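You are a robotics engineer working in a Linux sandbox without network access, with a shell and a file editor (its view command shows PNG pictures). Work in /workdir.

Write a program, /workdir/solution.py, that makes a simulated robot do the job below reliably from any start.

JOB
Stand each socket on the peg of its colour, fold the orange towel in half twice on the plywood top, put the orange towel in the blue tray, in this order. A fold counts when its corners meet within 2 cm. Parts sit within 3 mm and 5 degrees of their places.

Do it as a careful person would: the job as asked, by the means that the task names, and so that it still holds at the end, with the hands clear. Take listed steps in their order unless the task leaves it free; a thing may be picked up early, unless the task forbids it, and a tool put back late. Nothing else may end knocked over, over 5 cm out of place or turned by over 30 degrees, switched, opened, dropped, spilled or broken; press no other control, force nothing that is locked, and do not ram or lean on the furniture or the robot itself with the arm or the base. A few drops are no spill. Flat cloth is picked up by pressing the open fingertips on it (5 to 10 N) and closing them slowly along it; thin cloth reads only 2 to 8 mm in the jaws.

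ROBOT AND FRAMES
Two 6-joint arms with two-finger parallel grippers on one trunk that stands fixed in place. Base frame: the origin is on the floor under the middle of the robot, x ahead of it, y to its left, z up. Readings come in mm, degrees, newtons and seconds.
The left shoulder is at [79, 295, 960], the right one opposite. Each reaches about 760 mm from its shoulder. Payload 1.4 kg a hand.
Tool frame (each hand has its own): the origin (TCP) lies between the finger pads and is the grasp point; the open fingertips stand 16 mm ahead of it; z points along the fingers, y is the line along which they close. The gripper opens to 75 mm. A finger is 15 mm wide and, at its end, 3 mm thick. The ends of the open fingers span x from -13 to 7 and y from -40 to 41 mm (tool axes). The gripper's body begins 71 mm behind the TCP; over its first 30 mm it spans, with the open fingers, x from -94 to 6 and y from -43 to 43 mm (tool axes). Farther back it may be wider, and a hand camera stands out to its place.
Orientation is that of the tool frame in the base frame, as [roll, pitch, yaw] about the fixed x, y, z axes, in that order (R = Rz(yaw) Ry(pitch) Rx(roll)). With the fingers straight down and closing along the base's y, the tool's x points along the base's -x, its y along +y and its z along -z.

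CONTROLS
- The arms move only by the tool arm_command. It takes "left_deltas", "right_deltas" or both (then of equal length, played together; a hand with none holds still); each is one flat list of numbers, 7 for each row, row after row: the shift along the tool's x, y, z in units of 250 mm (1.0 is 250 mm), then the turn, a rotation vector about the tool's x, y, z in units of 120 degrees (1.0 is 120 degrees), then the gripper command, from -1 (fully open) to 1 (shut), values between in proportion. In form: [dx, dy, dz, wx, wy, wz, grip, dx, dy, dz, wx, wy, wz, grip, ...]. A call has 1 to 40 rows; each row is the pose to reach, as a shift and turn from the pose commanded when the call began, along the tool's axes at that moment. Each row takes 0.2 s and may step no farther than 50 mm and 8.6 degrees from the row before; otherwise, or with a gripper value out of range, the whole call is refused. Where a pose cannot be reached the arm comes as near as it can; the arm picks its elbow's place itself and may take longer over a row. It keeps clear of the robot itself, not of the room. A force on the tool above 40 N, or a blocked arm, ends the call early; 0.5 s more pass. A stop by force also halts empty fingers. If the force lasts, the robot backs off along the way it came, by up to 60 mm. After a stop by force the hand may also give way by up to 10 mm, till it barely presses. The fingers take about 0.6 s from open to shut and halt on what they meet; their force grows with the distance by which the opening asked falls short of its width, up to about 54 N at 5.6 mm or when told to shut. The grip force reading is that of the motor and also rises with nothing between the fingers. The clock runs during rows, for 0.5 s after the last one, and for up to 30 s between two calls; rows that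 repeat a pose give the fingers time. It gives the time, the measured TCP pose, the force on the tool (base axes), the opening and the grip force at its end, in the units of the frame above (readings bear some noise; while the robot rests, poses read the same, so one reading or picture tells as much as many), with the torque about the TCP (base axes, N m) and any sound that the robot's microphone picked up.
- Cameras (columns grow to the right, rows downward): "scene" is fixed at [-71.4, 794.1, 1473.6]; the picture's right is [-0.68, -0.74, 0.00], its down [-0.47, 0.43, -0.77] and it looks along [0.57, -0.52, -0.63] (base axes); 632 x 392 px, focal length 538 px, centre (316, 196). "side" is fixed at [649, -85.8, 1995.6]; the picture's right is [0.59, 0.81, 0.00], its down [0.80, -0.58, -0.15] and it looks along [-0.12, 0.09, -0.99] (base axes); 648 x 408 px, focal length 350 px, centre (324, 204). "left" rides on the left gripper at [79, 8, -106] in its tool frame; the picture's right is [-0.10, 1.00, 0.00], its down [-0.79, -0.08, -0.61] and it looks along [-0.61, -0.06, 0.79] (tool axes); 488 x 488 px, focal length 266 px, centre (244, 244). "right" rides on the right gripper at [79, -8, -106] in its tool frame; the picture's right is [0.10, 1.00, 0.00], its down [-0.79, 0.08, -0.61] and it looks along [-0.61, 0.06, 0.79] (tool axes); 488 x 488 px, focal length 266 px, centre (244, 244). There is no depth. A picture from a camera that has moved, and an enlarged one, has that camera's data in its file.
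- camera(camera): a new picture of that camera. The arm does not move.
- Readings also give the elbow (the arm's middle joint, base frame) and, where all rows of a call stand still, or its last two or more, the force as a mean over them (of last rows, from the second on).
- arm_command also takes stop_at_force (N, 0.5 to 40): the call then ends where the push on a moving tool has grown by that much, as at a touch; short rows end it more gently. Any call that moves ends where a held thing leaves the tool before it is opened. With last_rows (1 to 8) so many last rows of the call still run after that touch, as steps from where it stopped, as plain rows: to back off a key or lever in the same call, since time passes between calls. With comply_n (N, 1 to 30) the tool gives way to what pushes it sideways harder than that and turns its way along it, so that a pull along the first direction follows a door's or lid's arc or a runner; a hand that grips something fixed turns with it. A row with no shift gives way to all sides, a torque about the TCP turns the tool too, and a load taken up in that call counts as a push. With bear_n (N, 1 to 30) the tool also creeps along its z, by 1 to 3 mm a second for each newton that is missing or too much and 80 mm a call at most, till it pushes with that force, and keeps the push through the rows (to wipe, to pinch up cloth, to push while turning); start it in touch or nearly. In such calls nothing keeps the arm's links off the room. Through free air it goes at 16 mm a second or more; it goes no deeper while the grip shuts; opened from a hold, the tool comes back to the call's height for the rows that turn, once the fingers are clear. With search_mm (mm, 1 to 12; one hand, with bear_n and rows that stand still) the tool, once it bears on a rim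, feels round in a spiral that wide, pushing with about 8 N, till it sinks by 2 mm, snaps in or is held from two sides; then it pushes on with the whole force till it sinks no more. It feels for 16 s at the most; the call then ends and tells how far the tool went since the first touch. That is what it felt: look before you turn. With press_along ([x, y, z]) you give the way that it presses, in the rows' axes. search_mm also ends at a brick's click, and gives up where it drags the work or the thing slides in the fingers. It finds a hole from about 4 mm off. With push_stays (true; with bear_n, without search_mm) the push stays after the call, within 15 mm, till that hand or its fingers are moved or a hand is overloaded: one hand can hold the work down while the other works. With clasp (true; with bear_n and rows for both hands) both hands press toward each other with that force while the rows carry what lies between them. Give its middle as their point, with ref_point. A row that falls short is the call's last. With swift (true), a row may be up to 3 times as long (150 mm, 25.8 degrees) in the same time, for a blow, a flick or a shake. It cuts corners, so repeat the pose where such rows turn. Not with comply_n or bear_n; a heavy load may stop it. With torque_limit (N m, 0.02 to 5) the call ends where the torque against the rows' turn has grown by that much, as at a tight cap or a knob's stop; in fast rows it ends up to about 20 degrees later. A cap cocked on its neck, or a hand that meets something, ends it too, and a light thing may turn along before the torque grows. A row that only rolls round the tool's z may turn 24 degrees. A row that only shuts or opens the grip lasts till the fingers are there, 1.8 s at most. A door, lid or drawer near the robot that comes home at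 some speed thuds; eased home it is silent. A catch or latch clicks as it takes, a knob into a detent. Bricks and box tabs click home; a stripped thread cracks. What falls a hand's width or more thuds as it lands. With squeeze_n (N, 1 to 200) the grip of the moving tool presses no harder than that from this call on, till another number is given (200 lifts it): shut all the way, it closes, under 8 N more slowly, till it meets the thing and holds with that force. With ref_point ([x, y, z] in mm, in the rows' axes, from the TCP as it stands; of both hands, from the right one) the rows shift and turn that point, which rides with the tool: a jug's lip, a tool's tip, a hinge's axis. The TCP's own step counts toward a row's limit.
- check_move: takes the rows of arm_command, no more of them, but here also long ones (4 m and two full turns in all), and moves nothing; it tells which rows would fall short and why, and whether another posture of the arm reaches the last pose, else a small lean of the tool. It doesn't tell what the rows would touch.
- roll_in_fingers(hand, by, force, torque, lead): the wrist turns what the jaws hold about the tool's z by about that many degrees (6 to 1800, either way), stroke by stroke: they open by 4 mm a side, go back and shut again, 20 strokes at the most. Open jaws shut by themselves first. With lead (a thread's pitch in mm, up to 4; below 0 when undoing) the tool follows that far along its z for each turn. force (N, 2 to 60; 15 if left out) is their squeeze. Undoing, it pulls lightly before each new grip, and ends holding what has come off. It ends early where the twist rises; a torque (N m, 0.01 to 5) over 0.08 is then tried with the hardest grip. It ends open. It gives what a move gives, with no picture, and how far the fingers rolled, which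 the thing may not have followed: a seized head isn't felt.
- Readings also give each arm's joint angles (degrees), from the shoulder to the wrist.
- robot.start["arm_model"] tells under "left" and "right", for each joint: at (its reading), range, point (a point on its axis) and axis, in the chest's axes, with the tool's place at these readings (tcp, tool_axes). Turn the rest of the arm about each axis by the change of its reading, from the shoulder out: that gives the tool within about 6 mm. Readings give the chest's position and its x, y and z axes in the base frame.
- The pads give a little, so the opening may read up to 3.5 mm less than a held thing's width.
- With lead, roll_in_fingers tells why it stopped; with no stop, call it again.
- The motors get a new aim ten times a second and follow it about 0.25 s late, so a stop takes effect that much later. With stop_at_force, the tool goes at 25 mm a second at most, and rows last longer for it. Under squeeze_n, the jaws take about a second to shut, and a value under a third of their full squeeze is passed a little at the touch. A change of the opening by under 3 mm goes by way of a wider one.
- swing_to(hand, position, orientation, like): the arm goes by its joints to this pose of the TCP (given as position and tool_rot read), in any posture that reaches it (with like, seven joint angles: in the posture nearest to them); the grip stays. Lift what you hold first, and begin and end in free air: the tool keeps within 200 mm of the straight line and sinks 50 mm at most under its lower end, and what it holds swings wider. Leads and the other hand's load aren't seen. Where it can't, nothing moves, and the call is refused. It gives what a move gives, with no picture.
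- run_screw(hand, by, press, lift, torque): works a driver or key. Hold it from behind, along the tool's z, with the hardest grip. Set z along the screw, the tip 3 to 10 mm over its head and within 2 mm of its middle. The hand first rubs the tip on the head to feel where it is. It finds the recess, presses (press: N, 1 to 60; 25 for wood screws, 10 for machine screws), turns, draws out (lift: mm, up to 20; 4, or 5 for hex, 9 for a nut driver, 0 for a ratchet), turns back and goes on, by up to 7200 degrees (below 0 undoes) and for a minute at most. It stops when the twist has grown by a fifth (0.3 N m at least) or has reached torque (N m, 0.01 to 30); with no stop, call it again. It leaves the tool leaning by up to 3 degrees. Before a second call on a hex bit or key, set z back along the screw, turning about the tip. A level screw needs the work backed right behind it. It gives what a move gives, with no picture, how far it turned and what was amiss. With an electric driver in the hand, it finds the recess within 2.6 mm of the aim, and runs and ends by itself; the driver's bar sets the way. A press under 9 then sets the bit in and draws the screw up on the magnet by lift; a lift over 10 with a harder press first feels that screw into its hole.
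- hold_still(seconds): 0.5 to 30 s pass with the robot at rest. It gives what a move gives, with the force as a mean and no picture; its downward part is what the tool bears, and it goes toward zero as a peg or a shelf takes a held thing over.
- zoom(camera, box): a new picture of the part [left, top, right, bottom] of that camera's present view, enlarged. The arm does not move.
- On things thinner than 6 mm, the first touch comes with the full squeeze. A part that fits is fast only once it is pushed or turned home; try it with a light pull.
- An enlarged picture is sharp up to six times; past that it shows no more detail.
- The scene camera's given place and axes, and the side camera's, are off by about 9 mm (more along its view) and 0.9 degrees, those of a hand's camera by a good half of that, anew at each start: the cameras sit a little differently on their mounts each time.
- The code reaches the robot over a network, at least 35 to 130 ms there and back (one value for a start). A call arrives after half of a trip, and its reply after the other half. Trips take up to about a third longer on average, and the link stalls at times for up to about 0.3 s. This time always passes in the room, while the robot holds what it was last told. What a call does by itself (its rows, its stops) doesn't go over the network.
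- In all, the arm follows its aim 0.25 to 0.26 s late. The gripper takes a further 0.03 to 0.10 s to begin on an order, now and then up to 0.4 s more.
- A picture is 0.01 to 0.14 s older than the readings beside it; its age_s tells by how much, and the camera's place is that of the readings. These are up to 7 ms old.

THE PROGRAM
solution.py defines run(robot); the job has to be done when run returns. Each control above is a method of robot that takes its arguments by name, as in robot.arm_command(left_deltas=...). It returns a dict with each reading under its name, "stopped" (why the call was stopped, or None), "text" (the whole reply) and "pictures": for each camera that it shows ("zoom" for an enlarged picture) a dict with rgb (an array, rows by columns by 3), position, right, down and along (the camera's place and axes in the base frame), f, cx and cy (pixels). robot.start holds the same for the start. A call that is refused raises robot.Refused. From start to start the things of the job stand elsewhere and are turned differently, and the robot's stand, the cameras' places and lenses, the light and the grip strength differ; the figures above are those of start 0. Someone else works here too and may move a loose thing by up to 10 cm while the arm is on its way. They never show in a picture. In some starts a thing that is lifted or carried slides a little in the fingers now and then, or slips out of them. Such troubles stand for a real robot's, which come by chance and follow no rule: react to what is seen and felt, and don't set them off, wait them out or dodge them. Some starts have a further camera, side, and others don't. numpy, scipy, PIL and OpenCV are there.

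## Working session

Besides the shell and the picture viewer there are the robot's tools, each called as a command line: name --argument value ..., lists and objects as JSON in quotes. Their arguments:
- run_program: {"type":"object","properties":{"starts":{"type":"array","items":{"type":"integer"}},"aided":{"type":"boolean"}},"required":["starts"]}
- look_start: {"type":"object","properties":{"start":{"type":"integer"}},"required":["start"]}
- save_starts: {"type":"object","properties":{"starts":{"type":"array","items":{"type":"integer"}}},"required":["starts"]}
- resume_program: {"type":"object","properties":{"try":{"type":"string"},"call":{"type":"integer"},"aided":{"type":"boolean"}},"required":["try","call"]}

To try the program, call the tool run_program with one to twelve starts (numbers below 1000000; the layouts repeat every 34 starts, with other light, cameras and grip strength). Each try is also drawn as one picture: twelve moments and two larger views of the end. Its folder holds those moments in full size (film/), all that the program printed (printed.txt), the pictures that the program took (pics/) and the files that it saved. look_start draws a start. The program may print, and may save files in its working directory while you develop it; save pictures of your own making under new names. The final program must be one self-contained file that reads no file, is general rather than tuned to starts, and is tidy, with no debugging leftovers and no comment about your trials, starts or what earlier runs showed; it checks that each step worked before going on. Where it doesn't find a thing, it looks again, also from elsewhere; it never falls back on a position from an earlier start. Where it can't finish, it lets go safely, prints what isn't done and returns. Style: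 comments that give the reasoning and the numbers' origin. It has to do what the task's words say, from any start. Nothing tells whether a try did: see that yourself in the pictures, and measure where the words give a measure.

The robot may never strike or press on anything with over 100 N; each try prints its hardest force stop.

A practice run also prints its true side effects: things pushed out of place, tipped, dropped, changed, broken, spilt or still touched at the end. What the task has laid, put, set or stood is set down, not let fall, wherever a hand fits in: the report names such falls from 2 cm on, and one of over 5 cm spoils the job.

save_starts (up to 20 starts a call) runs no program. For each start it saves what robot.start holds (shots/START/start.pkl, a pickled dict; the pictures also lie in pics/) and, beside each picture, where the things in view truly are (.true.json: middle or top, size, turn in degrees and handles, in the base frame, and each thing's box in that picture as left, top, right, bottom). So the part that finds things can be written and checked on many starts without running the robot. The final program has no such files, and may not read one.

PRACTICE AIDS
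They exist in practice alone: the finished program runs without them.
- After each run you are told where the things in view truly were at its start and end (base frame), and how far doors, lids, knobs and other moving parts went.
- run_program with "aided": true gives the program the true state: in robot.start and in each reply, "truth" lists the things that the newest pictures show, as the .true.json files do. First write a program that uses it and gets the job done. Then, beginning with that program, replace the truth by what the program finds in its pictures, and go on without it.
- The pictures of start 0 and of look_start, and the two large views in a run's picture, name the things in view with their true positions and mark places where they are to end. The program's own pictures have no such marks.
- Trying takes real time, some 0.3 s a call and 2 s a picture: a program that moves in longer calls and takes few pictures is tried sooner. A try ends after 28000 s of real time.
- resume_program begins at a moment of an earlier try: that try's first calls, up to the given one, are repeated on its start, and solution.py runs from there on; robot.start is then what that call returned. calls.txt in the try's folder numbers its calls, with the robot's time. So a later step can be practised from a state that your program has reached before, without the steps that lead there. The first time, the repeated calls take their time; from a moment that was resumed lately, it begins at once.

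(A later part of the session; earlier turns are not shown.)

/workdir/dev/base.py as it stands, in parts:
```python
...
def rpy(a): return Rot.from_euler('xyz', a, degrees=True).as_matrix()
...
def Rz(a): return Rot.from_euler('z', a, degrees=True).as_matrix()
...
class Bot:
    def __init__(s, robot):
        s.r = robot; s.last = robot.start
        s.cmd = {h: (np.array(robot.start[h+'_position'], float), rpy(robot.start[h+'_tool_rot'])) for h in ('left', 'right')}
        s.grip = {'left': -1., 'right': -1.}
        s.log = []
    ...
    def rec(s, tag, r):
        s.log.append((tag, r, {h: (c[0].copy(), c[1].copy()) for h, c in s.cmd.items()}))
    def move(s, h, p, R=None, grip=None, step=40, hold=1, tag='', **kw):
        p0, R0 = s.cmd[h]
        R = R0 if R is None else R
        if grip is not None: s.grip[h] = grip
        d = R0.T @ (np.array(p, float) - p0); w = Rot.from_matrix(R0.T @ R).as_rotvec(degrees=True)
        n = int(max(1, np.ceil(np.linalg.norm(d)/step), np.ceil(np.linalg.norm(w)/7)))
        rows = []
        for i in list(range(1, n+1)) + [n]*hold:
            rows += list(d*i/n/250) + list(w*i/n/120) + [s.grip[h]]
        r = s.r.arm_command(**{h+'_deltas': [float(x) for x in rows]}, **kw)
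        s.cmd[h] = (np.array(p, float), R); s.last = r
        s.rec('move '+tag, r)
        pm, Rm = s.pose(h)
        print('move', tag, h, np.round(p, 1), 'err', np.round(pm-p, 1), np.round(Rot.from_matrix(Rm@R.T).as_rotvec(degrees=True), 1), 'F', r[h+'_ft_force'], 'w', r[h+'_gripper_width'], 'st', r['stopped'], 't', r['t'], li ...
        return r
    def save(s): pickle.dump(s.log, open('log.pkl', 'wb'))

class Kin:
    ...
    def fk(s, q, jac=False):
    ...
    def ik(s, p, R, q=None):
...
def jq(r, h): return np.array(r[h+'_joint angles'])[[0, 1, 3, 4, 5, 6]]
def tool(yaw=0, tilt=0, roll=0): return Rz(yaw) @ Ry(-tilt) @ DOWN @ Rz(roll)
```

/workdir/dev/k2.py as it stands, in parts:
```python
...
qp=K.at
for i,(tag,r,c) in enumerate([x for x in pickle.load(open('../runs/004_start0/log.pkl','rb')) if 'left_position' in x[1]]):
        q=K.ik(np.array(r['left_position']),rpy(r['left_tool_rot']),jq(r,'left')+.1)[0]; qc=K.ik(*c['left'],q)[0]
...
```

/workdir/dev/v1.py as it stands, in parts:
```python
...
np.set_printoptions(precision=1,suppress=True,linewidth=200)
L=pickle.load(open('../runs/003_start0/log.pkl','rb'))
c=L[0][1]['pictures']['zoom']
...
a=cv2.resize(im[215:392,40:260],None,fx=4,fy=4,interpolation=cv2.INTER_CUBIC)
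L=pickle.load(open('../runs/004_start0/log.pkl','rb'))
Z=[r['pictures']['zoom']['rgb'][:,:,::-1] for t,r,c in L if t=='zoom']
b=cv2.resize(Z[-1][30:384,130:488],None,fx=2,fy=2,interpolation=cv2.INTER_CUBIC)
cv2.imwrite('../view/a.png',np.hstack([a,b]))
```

View /workdir/view/a.png

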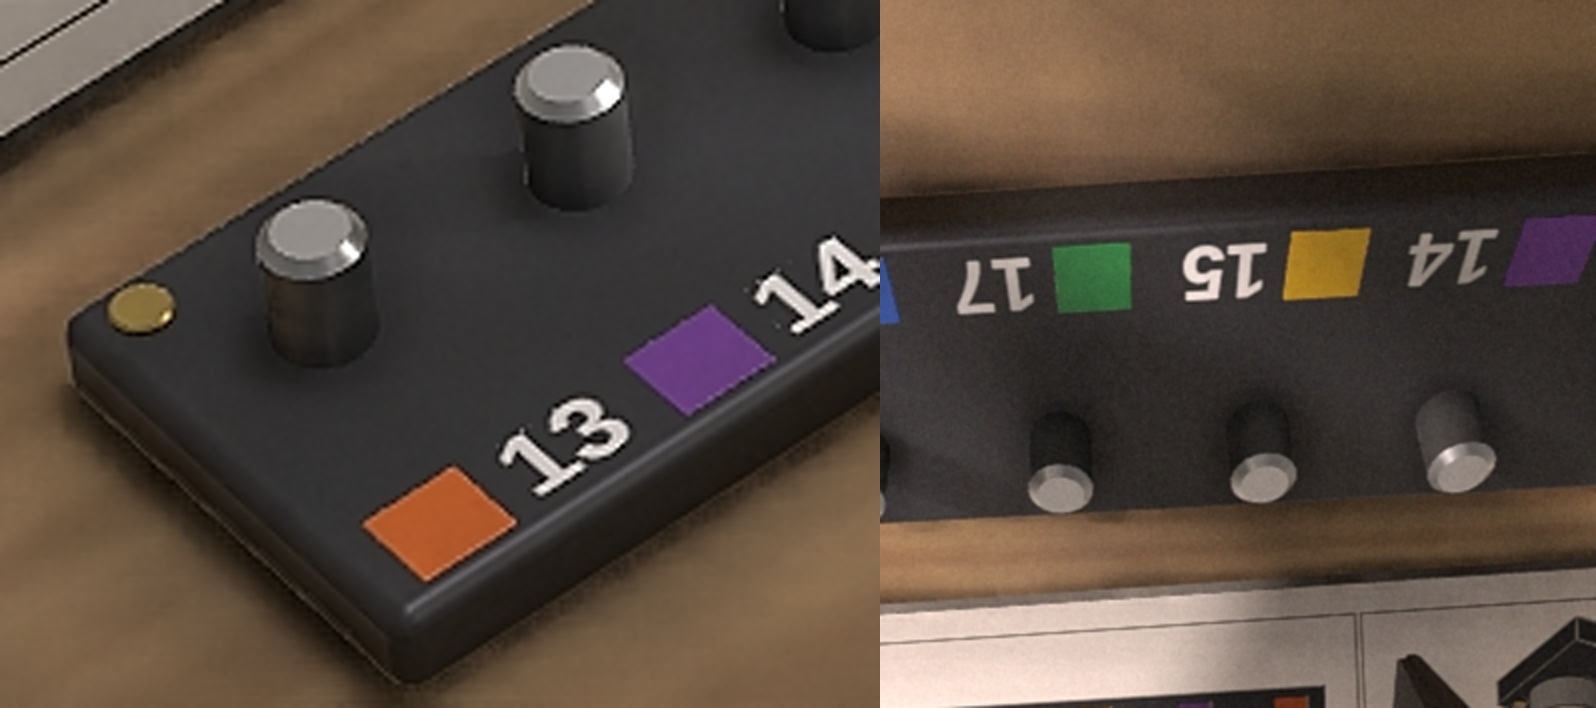

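```bash
cd /workdir/dev; cat > vis.py <<'E'
from base import *
from scipy.optimize import least_squares
from scipy import ndimage as ndi
np.set_printoptions(precision=2,suppress=True,linewidth=200)
class Cam:
    def __init__(s,c):
        s.rgb=c['rgb']; s.f=c['f']; s.c=np.array([c['cx'],c['cy']])-0.5
        s.p=np.array(c['position'],float); s.R=Rot.from_matrix(np.array([c['right'],c['down'],c['along']]).T).as_matrix()
        s.p0,s.R0=s.p.copy(),s.R.copy()
        s.im=cv2.GaussianBlur(s.rgb.astype(np.float32),(0,0),0.6)
    def proj(s,P,d=None):
        p,R=(s.p,s.R) if d is None else (s.p+d[:3],Rot.from_rotvec(d[3:],degrees=True).as_matrix()@s.R)
        q=(np.asarray(P)-p)@R; return q[...,:2]/q[...,2:]*s.f+s.c
    def hit(s,uv,z):
        uv=np.asarray(uv,float); d=np.concatenate([(uv-s.c)/s.f,np.ones(uv.shape[:-1]+(1,))],-1)@s.R.T
        return s.p+d*((z-s.p[2])/d[...,2])[...,None]
    def upd(s,d): s.p=s.p+d[:3]; s.R=Rot.from_rotvec(d[3:],degrees=True).as_matrix()@s.R
    def samp(s,uv):
        sh=uv.shape[:-1]; m=uv.reshape(sh[0],-1,2).astype(np.float32)
        return cv2.remap(s.im,m[...,0],m[...,1],cv2.INTER_CUBIC,borderMode=cv2.BORDER_REPLICATE).reshape(sh+(3,))
    def inside(s,uv,m=2): return (uv[...,0]>m)&(uv[...,1]>m)&(uv[...,0]<s.rgb.shape[1]-1-m)&(uv[...,1]<s.rgb.shape[0]-1-m)
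def edges(cam,P,T,reach,sign=0):
    uv=cam.proj(P); t=cam.proj(P+0.05*T)-uv; t/=np.linalg.norm(t,axis=1)[:,None]; n=np.c_[t[:,1],-t[:,0]]
    s=np.arange(-reach-.5,reach+.51,.25)
    pr=cam.samp(uv[:,None]+s[None,:,None]*n[:,None])
    d=pr[:,4:]-pr[:,:-4]; s=s[2:-2]
    g=np.linalg.norm(d,axis=2)
    if sign: g=g*(np.sign(pr[:,4:].max(2)-pr[:,:-4].max(2))==sign)
    k=np.argmax(g*np.exp(-.5*(s/reach)**2),1); ok=(k>0)&(k<len(s)-1)&cam.inside(uv); i=np.arange(len(k))
    gm=g[i,k]; w=np.clip(g-0.5*gm[:,None],0,None)*(np.abs(s-s[k][:,None])<=1.5)+1e-9
    o=(w*s).sum(1)/w.sum(1)
    return uv+o[:,None]*n,n,gm*ok
def circle(c,r,n=24,a0=0,a1=360):
    a=np.radians(np.linspace(a0,a1,n,endpoint=False)); return np.array(c)+r*np.c_[np.cos(a),np.sin(a),0*a],np.c_[-np.sin(a),np.cos(a),0*a]
def square(c,h,k=4):
    P=[];T=[]
    for a in range(4):
        R=Rz(90*a)
        for t in np.linspace(-.65,.65,k): P.append(c+R@[h,t*h,0]); T.append(R@[0,1,0])
    return np.array(P),np.array(T)
HUES=dict(orange=18,purple=283,yellow=44,green=128,blue=222,red=358)
def blobs(cam):
    hsv=cv2.cvtColor(cv2.GaussianBlur(cam.im,(0,0),.8)/255,cv2.COLOR_RGB2HSV); out=[]
    for i,(n,h) in enumerate(HUES.items()):
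        m=(np.abs((hsv[...,0]-h+180)%360-180)<(25 if n in('purple','green','blue') else 9))&(hsv[...,1]>(.4 if n in('purple','green','blue') else .65))&(hsv[...,2]>.18)
        k,lab,st,ce=cv2.connectedComponentsWithStats(m.astype(np.uint8))
        for j in range(1,k):
            if st[j,4]>12: out.append((i,ce[j],st[j,4]))
    return out
E
cat > ba.py <<'E'
from vis import *
L=pickle.load(open('../runs/004_start0/log.pkl','rb'))+pickle.load(open('../runs/003_start0/log.pkl','rb'))[3:]
views=[]
for t,r,c in L:
    if t.startswith('move'): last=r;cmd=c
    elif t=='cam': views.append(dict(r=last,cmd=cmd,cams=[Cam(r['pictures']['left'])]))
    else: views[-1]['cams'].append(Cam(r['pictures']['zoom']))
# g: sq y(7), peg y(7), sqx, pegx, half, peg h, peg r, z0, yaw
g=np.r_[[439,403,366,329,290,248,204.],[430,394,357,320,281,239,195.],527,560,6,14,4.5,745,0.5]
SOCK=np.array([[354,391],[463,305],[406,165],[435,350],[372,215],[399,481],[436,412.]]); SR=np.array([10.5,10.5,11,11.5,13,14.7,16])
g=np.r_[g,SOCK.ravel(),SR]
def model(g):
    R=Rz(g[20]); o=np.array([545,320,0]); out=[]
    for i in range(7):
        P,T=square(np.array([g[14],g[i],g[19]]),g[16]); out.append(((P-o)@R.T+o,T@R.T))
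    for i in range(7):
        P,T=circle([g[15],g[7+i],g[19]+g[17]],g[18],16); out.append(((P-o)@R.T+o,T@R.T))
    for i in range(7): out.append(circle([g[21+2*i],g[22+2*i],773],g[35+i],16))
    return np.vstack([a for a,b in out]),np.vstack([b for a,b in out])
# start from the squares' centres
for v in views:
    c=v['cams'][0]; B=blobs(c); C=model(g)[0][:112].reshape(7,16,3).mean(1)
    best=None
    for i,ce,a in B:
        off=ce-c.proj(C[i])
        if np.linalg.norm(off)>40: continue
        m={}
        for j,ce2,a2 in B:
            e=np.linalg.norm(ce2-off-c.proj(C[j]))
            if e<9 and e<m.get(j,(99,))[0]: m[j]=(e,ce2)
        sc=len(m)-sum(x[0] for x in m.values())/30
        if best is None or sc>best[0]: best=(sc,m)
    m=best[1]; k=list(m); uv=np.array([m[j][1] for j in k])
    d=least_squares(lambda d:np.r_[(c.proj(C[k],d)-uv).ravel(),d[:3]/8,d[3:]/3],np.zeros(6),loss='soft_l1').x
    for c in v['cams']: c.upd(d)
for it,reach in enumerate([6,5,4,3,2,2,1.5,1.5,1.5]):
    P,T=model(g); M=[]
    for v in views:
        mm=[]
        for c in v['cams']:
            uv,n,w=edges(c,P,T,reach*(c.f/266)**.7); ok=(w>14)&((P-c.p)@c.R[:,2]>20); mm.append((c,ok,uv[ok],n[ok]))
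        M.append(mm)
    def res(mm,P,d): return np.concatenate([((c.proj(P[ok],d)-uv)*n).sum(1) for c,ok,uv,n in mm])
    for _ in range(4):
        P=model(g)[0]; Pj=[model(g+1e-3*e)[0] for e in np.eye(len(g))]
        N=len(g)+6*len(views); H=np.zeros((N,N)); b=np.zeros(N); allr=[]
        for k,mm in enumerate(M):
            r=res(mm,P,np.zeros(6)); J=np.array([(res(mm,p,np.zeros(6))-r)/1e-3 for p in Pj]+[(res(mm,P,e*1e-3)-r)/1e-3 for e in np.eye(6)]).T
            w=1/(1+(r/(reach/4))**2)**2/.5**2; ix=np.r_[:len(g),len(g)+6*k:len(g)+6*k+6]
            H[np.ix_(ix,ix)]+=J.T@(J*w[:,None]); b[ix]-=J.T@(r*w); allr.append(np.median(np.abs(r)))
        H+=np.eye(N)*(.3 if it<4 else .001)
        ix=np.arange(21,35); H[ix,ix]+=1/.3**2; b[ix]+=(SOCK.ravel()-g[ix])/.3**2
        x=np.linalg.solve(H,b); g=g+x[:len(g)]
        for k,v in enumerate(views):
            for c in v['cams']: c.upd(x[len(g)+6*k:][:6])
print(g[:7],np.diff(g[:7]),'\n',g[7:14],np.diff(g[7:14]),'\n',g[14:21],'\n',g[21:35]-SOCK.ravel(),g[35:]); print(np.array(allr))
out=[];ims=[]
for v in views:
    c=v['cams'][0]; print(np.array(v['r']['left_position']),c.p-c.p0,Rot.from_matrix(c.R@c.R0.T).as_rotvec(degrees=True))
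    out.append((v['r'],v['cmd'],c.p0,c.R0,c.p,c.R))
    c=v['cams'][-1]; im=c.rgb[:,:,::-1].copy()
    for u in c.proj(model(g)[0]):
        if c.inside(u): im[int(round(u[1])),int(round(u[0]))]=(0,255,0)
    ims.append(im)
pickle.dump(out,open('ba.pkl','wb'))
cv2.imwrite('../view/a.png',np.vstack([np.hstack(ims[i:i+4]) for i in (0,4)]))
E
time python3 ba.py
```

```text
[436.99 402.3  366.15 328.59 289.64 249.3  207.56] [-34.69 -36.15 -37.56 -38.96 -40.34 -41.74] 
 [428.91 394.17 358.03 320.53 281.58 241.19 199.38] [-34.74 -36.14 -37.5  -38.96 -40.39 -41.81] 
 [525.17 555.74   6.13  15.15   6.13 749.83   0.07] 
 [ 0.07 -0.04  0.13  0.23 -0.04 -0.2  -0.11  0.46 -0.09 -0.06  0.08 -0.12 -0.05 -0.27] [ 8.76  9.14  9.34 10.48 12.09 13.51 16.43]
[0.21 0.19 0.23 0.24 0.25 0.22 0.2  0.22 0.28 0.29 0.22 0.2  0.23 0.21 0.15 0.16 0.14 0.17 0.19 0.17 0.18 0.18 0.19 0.19 0.2  0.18 0.18 0.19 0.19 0.17 0.16 0.18 0.17 0.18 0.17 0.32 0.22 0.26 0.22
 0.21]
[465.6 329.5 903.4] [-2.6  -9.92 -6.32] [ 0.21 -2.83  2.66]
[497.6 329.8 855.3] [  2.17 -10.26  -4.22] [-0.43 -2.67  2.65]
[530.1 260.7 853.7] [ 4.36 -5.54 -3.17] [-0.44 -3.47  2.75]
[531.2 420.7 855.1] [  0.03 -12.08  -1.71] [-0.39 -1.81  2.54]
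[521.7 339.1 884.6] [ -9.96 -12.77  -3.71] [ 0.54 -3.05  3.02]
[516.4 339.4 871.5] [ 1.73 -2.79 -5.63] [ 0.33 -2.87  2.53]
[440.4 342.8 956.5] [-4.92 -7.67 -6.93] [-0.06 -2.73  3.  ]
[420.5 199.3 906.4] [ 3.48 -2.79 -4.29] [-0.42 -2.95  2.56]
[420.1 480.7 901.5] [ -4.83 -11.37  -4.45] [-0.35 -1.43  2.57]
[418.1 329.6 868.1] [ 2.44 -8.11 -4.59] [-1.28 -2.2   2.59]
[531.1 331.8 834.8] [ 3.93 -8.8  -1.94] [-0.72 -2.78  2.84]
[537.1 330.9 834.6] [ 2.87 -9.07 -2.64] [-0.71 -3.12  2.87]
[543.4 330.8 835.4] [ 3.69 -9.18 -1.83] [-0.64 -2.8   2.91]
[538.5 330.3 831.7] [ 3.56 -9.19 -2.36] [-0.67 -2.78  2.9 ]
[527.5 329.7 822.8] [ 3.59 -9.52 -3.84] [-0.58 -2.86  2.87]
[520.8 329.2 823.2] [ 3.68 -9.27 -3.97] [-0.61 -2.77  2.87]
[515.1 329.  822.9] [ 3.99 -9.51 -3.86] [-0.65 -2.62  2.77]
[519.1 329.3 825.8] [ 3.91 -9.59 -3.51] [-0.66 -2.79  2.81]
[530.3 330.  833.5] [ 3.34 -9.52 -2.65] [-0.64 -2.92  2.89]
[531.8 333.  833.9] [  3.32 -11.07  -2.62] [-0.68 -3.06  2.65]
[531.7 339.5 833.6] [  3.38 -11.24  -2.59] [-0.62 -3.02  2.73]
[532.  336.9 833.6] [ 3.37 -9.16 -2.67] [-0.66 -2.97  2.94]
[532.3 331.7 833.6] [ 3.04 -9.02 -2.94] [-0.66 -3.06  2.9 ]
[532.7 325.2 833.7] [ 3.29 -9.15 -2.98] [-0.68 -3.07  2.88]
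[533.  318.7 833.6] [ 3.6  -9.06 -2.47] [-0.69 -2.91  2.86]
[532.9 321.5 833.5] [  3.55 -10.94  -2.66] [-0.7  -3.02  2.62]
[532.3 327.6 833.2] [  3.43 -11.35  -3.11] [-0.62 -3.1   2.69]
[529.5 327.4 832.7] [  3.11 -11.39  -3.43] [-0.58 -3.02  2.68]
[527.6 327.7 834.6] [  3.31 -11.2   -3.96] [-0.51 -2.94  2.73]
[527.8 327.9 834.2] [  3.27 -11.02  -3.41] [-0.55 -2.91  2.7 ]
[529.8 328.  834.3] [  2.91 -10.9   -3.17] [-0.6  -3.11  2.68]
[531.6 328.3 831.7] [  3.15 -11.13  -2.83] [-0.61 -3.12  2.7 ]
[531.8 328.5 825.8] [  3.92 -10.94  -2.53] [-0.62 -3.02  2.68]
[531.7 328.5 826. ] [  3.82 -10.78  -2.79] [-0.63 -3.    2.69]
[529.9 328.4 825.9] [  3.74 -10.93  -3.58] [-0.6  -2.95  2.69]
[395.5 327.7 902.9] [ 4.87 -2.64 -1.22] [-0.22 -0.65  1.72]
[532.3 332.4 863.4] [-2.83 -8.34 -6.11] [ 0.58 -3.79  2.86]
[544.5 332.4 832.1] [-0.48 -8.43 -5.64] [ 0.53 -3.91  2.82]
[544.7 331.4 831.4] [ 1.07 -8.59 -4.74] [ 0.54 -3.29  2.92]
[426.  377.9 830.7] [ -1.02  -6.6  -11.19] [ 0.01 -2.94  2.07]
real	0m7.092s
user	0m11.913s
sys	0m0.307s
```

```bash
cd /workdir/dev; cat > v2.py <<'E'
from base import *
L=pickle.load(open('../runs/004_start0/log.pkl','rb'))
Z=[r['pictures']['zoom']['rgb'][:,:,::-1] for t,r,c in L if t=='zoom']
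a=cv2.resize(Z[9][0:280,130:488],None,fx=2.2,fy=2.2,interpolation=cv2.INTER_CUBIC)
b=cv2.resize(Z[8][0:280,60:280],None,fx=2.2,fy=2.2,interpolation=cv2.INTER_CUBIC)
cv2.imwrite('../view/a.png',np.hstack([a,b]))
E
python3 v2.py
```

```text
(no output)
```

View /workdir/view/a.png

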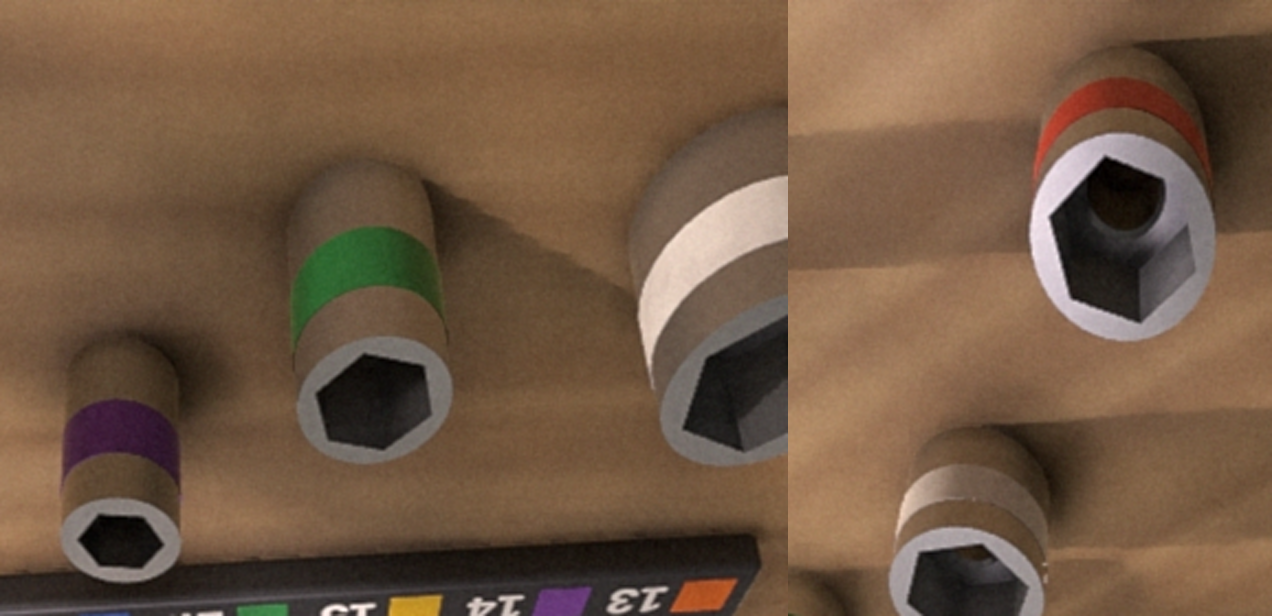

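```bash
cd /workdir/dev; cat > k3.py <<'E'
from base import *
np.set_printoptions(precision=3,suppress=True,linewidth=200)
s=pickle.load(open('../shots/0/start.pkl','rb'))
K=Kin(s,'left'); E=[];T=[]
for i,(tag,r,c) in enumerate([x for x in pickle.load(open('../runs/004_start0/log.pkl','rb')) if 'left_position' in x[1]]):
        q=K.ik(np.array(r['left_position']),rpy(r['left_tool_rot']),jq(r,'left')+.1)[0]; qc=K.ik(*c['left'],q)[0]
        J=K.fk(q,True)[2].copy(); J[:3]*=180/np.pi/1000
        T.append(J.T@np.r_[r['left_ft_force'],r['left_torque']]); E.append(np.radians(q-qc))
E=np.array(E);T=np.array(T)
for j in range(6):
    a=np.polyfit(E[:,j],T[:,j],1); print(j,a,np.std(T[:,j]-np.polyval(a,E[:,j])),np.corrcoef(E[:,j],T[:,j])[0,1])
E
python3 k3.py
python3 - <<'E'
import re
s=open('ba.py').read()
s=s.replace("g=np.r_[[439,403,366,329,290,248,204.],[430,394,357,320,281,239,195.],527,560,6,14,4.5,745,0.5]","py=430.5-np.r_[0,np.cumsum(35+1.4*np.arange(6))]; g=np.r_[py+8.15,py,529,560,6.1,14,6,745,0.07]")
s=s.replace("g=np.r_[g,SOCK.ravel(),SR]","g=np.r_[g,SOCK.ravel(),SR,16.5,29,1.5,4.5]")
s=s.replace("def model(g):","def model(g,cp=None):")
s=s.replace("    return np.vstack([a for a,b in out])","""    for i in range(7):
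        P,T=circle([g[15],g[7+i],g[19]+g[17]+g[44]],g[45],16); out.append(((P-o)@R.T+o,T@R.T))
    for k in (42,43):
      for i in range(7): out.append(circle([g[21+2*i],g[22+2*i],735+g[k]],g[35+i]+.1,32))
    return np.vstack([a for a,b in out])""")
s=s.replace("ok=(w>14)&((P-c.p)@c.R[:,2]>20);","""ok=(w>12)&((P-c.p)@c.R[:,2]>20)
            N_=np.cross(T,[0,0,1]); V=c.p-P; V[:,2]=0; face=(N_*V).sum(1)/np.linalg.norm(V,axis=1); ix=np.arange(len(P))
            ok&=~(((ix>=448)&(face<.3))|((ix>=112)&(ix<224)&(face<-.2)))
            if it<3: ok&=(ix<224)
            if it<5 or c.f<400: ok&=~((ix>=336)&(ix<448))
            pass;""")
s=s.replace("[6,5,4,3,2,2,1.5,1.5,1.5]","[5,3,2,3,2.5,2,1.5,1.2,1,1,1]").replace("H+=np.eye(N)*(.3 if it<4 else .001)","H+=np.eye(N)*.001; ix=np.arange(len(g)); H[ix,ix]+=1e6*(it<3); ix=np.arange(35,42); H[ix,ix]+=1e6*(it<7)")
s=s.replace("print(np.array(v['r']['left_position']),c.p-c.p0,Rot.from_matrix(c.R@c.R0.T).as_rotvec(degrees=True))","")
open('ba.py','w').write(s)
E
python3 ba.py
```

```text
0 [34.624  0.093] 0.21667827812692173 0.5018890937141594
1 [-4.613  0.071] 0.3740768058350454 -0.13791580726473843
2 [69.212 -0.216] 0.5072735283653174 0.756906001168998
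3 [-28.391  -0.067] 0.42251472159773523 -0.6123713290667603
4 [-3.862 -0.069] 0.08459012326679677 -0.25745435339596123
5 [5.682 0.012] 0.04248953113511755 0.6644541765546736
[438.65 403.69 367.24 329.41 290.09 249.35 207.2 ] [-34.97 -36.45 -37.83 -39.32 -40.75 -42.15] 
 [430.57 395.54 359.13 321.31 281.93 241.1  198.82] [-35.02 -36.42 -37.82 -39.38 -40.83 -42.28] 
 [529.77 560.26   6.23  15.62   6.01 750.55   0.11] 
 [-0.06 -0.08  0.58 -0.14 -0.09 -0.02 -0.33  0.19 -0.05  0.22 -0.05  0.04  0.01 -0.19] [10.53 10.1  11.38 11.3  13.09 14.68 15.91 18.23 29.37  2.07  4.7 ]
[0.2  0.13 0.2  0.24 0.22 0.21 0.21 0.19 0.28 0.26 0.15 0.13 0.15 0.14 0.1  0.11 0.12 0.1  0.11 0.11 0.1  0.12 0.11 0.11 0.13 0.12 0.11 0.1  0.12 0.09 0.11 0.11 0.09 0.1  0.1  0.25 0.14 0.24 0.17
 0.21]
```

View /workdir/view/a.png

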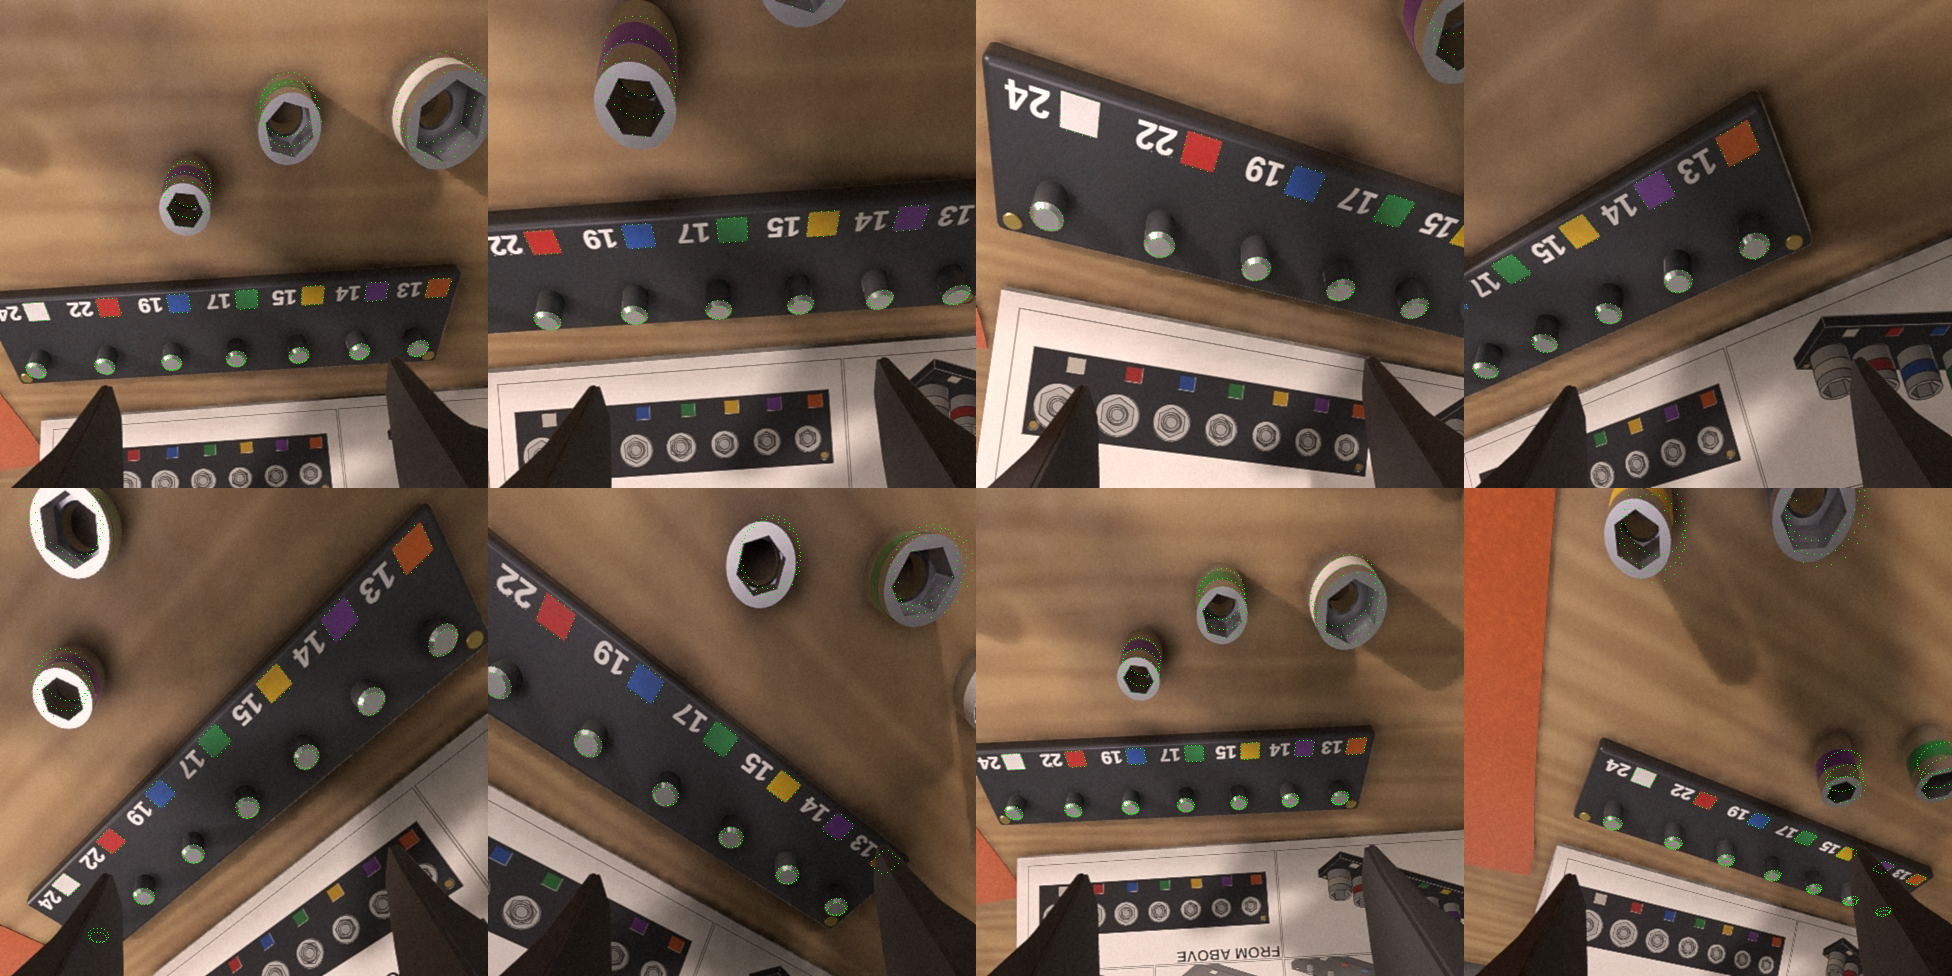

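```bash
cd /workdir; python3 - <<'E'
import pickle,cv2,numpy as np
ims=[]
for i in range(30):
    s=pickle.load(open(f'shots/{i}/start.pkl','rb'))
    im=s['pictures']['left']['rgb'][70:310,60:440,::-1].copy()
    cv2.putText(im,str(i),(5,20),0,0.7,(0,255,255),2); ims.append(im)
cv2.imwrite('view/a.png',np.vstack([np.hstack(ims[i:i+5]) for i in range(0,30,5)]))
E
```

```text
(no output)
```

View /workdir/view/a.png

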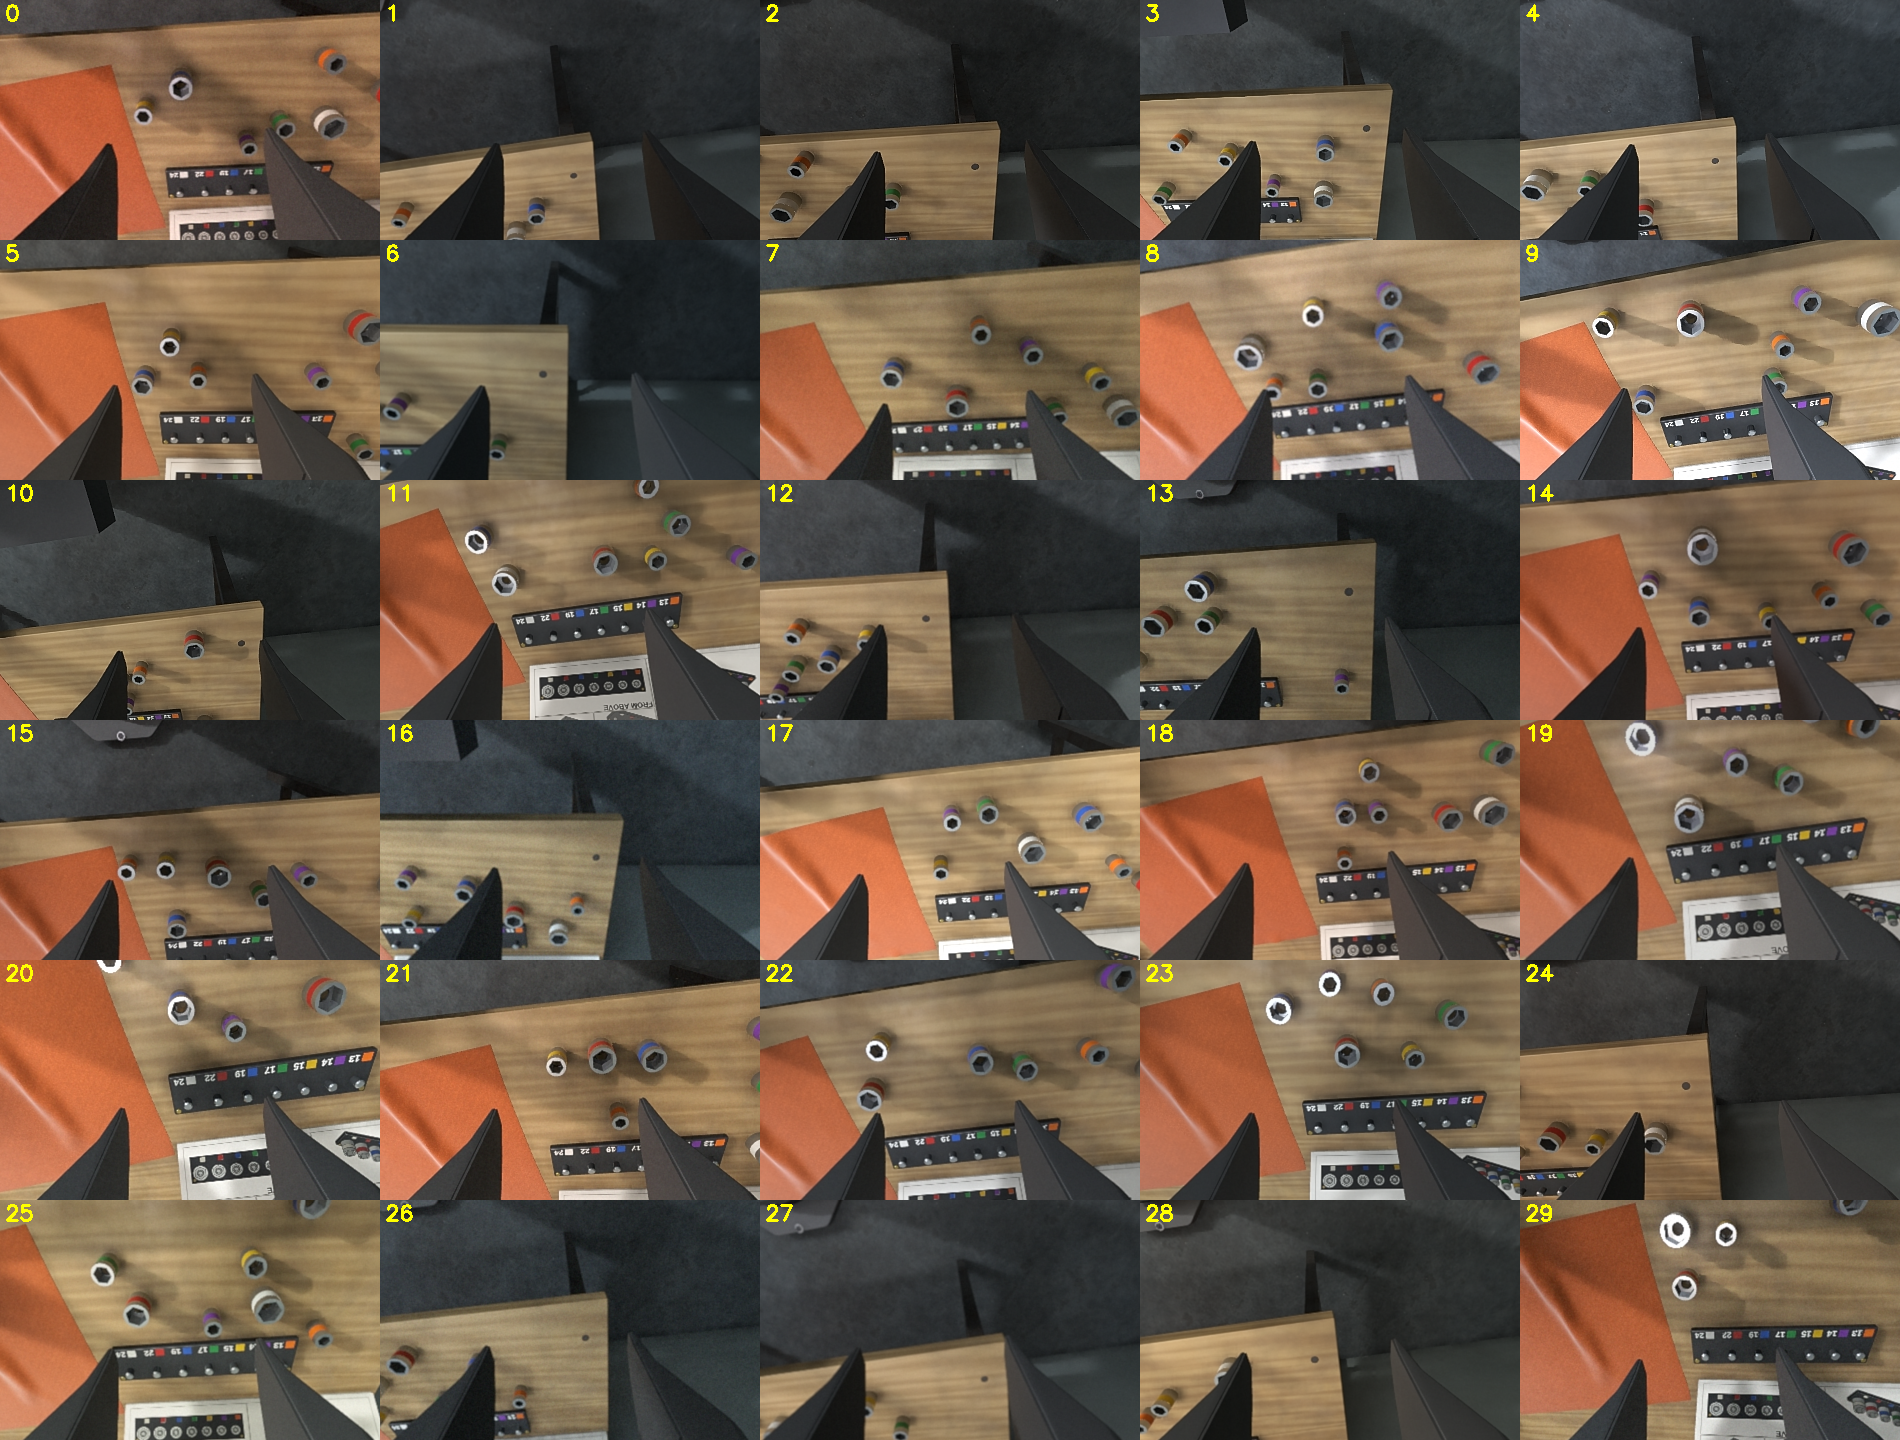

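```bash
cd /workdir; cat > dev/e3.py <<'E'
def run(robot):
    b = Bot(robot); K = {h: Kin(robot.start, h) for h in ('left', 'right')}
    T = {t['name']: t for t in robot.start['truth']}
    tx, ty, _ = T['plywood top']['top']
    def go(h, p, a, grip=-1, z=None):
        a = list(a)
        for _ in range(8):
            q, e = K[h].ik(np.array(p, float), tool(*a))
            if e < .1 and (q-K[h].rng[:, 0]).min() > 3 and (K[h].rng[:, 1]-q).min() > 3: break
            a[1] += 5
        else: print('skip', p, a); return
        b.move(h, p, tool(*a), grip=grip, tag=h)
        if z is not None:
            b.rec('cam', robot.camera(camera=h))
    rx, ry = tx-35, ty+340
    go('left', [300, 330, 980], (0, 20, 0), z=0)
    for p, a in [([-60,0,900],(0,15,0)),([-15,-80,840],(15,25,0)),([-15,80,830],(-20,25,0)),([-50,20,890],(0,10,45)),([-50,20,890],(0,10,-45)),([-140,-130,890],(25,25,0)),([-140,150,890],(-25,25,0)),([-130,0,870],(0,25,0))]:
        go('left', np.add(p, [rx, ry, 0]), a, z=0)
    cx, cy = tx-50, ty-15
    go('right', [280, -330, 980], (0, 20, 0))
    for h, s in (('left', 1), ('right', -1)):
        for p, a, g in [([-130,100*s,990],(-25*s,20,0),1),([-110,0,990],(0,25,0),1),([-40,130*s,970],(-60*s,15,0),1),([-60,60*s,860],(-30*s,25,0),-1),([70,110*s,850],(-10*s,35,0),-1),([-100,120*s,880],(-10*s,0,-70*s),1)]:
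            go(h, np.add(p, [cx, cy, 0]), a, g, z=0)
        go(h, [300, 330*s, 980], (0, 20, 0), z=0)
    for c in robot.start['pictures']:
        if c in ('scene', 'side'): b.rec('fixed', robot.camera(camera=c))
    b.save()
E
cat dev/base.py dev/e3.py | sed "s/^        print('move'/        if r['stopped']: print('move'/" > solution.py
```

```text
(no output)
```

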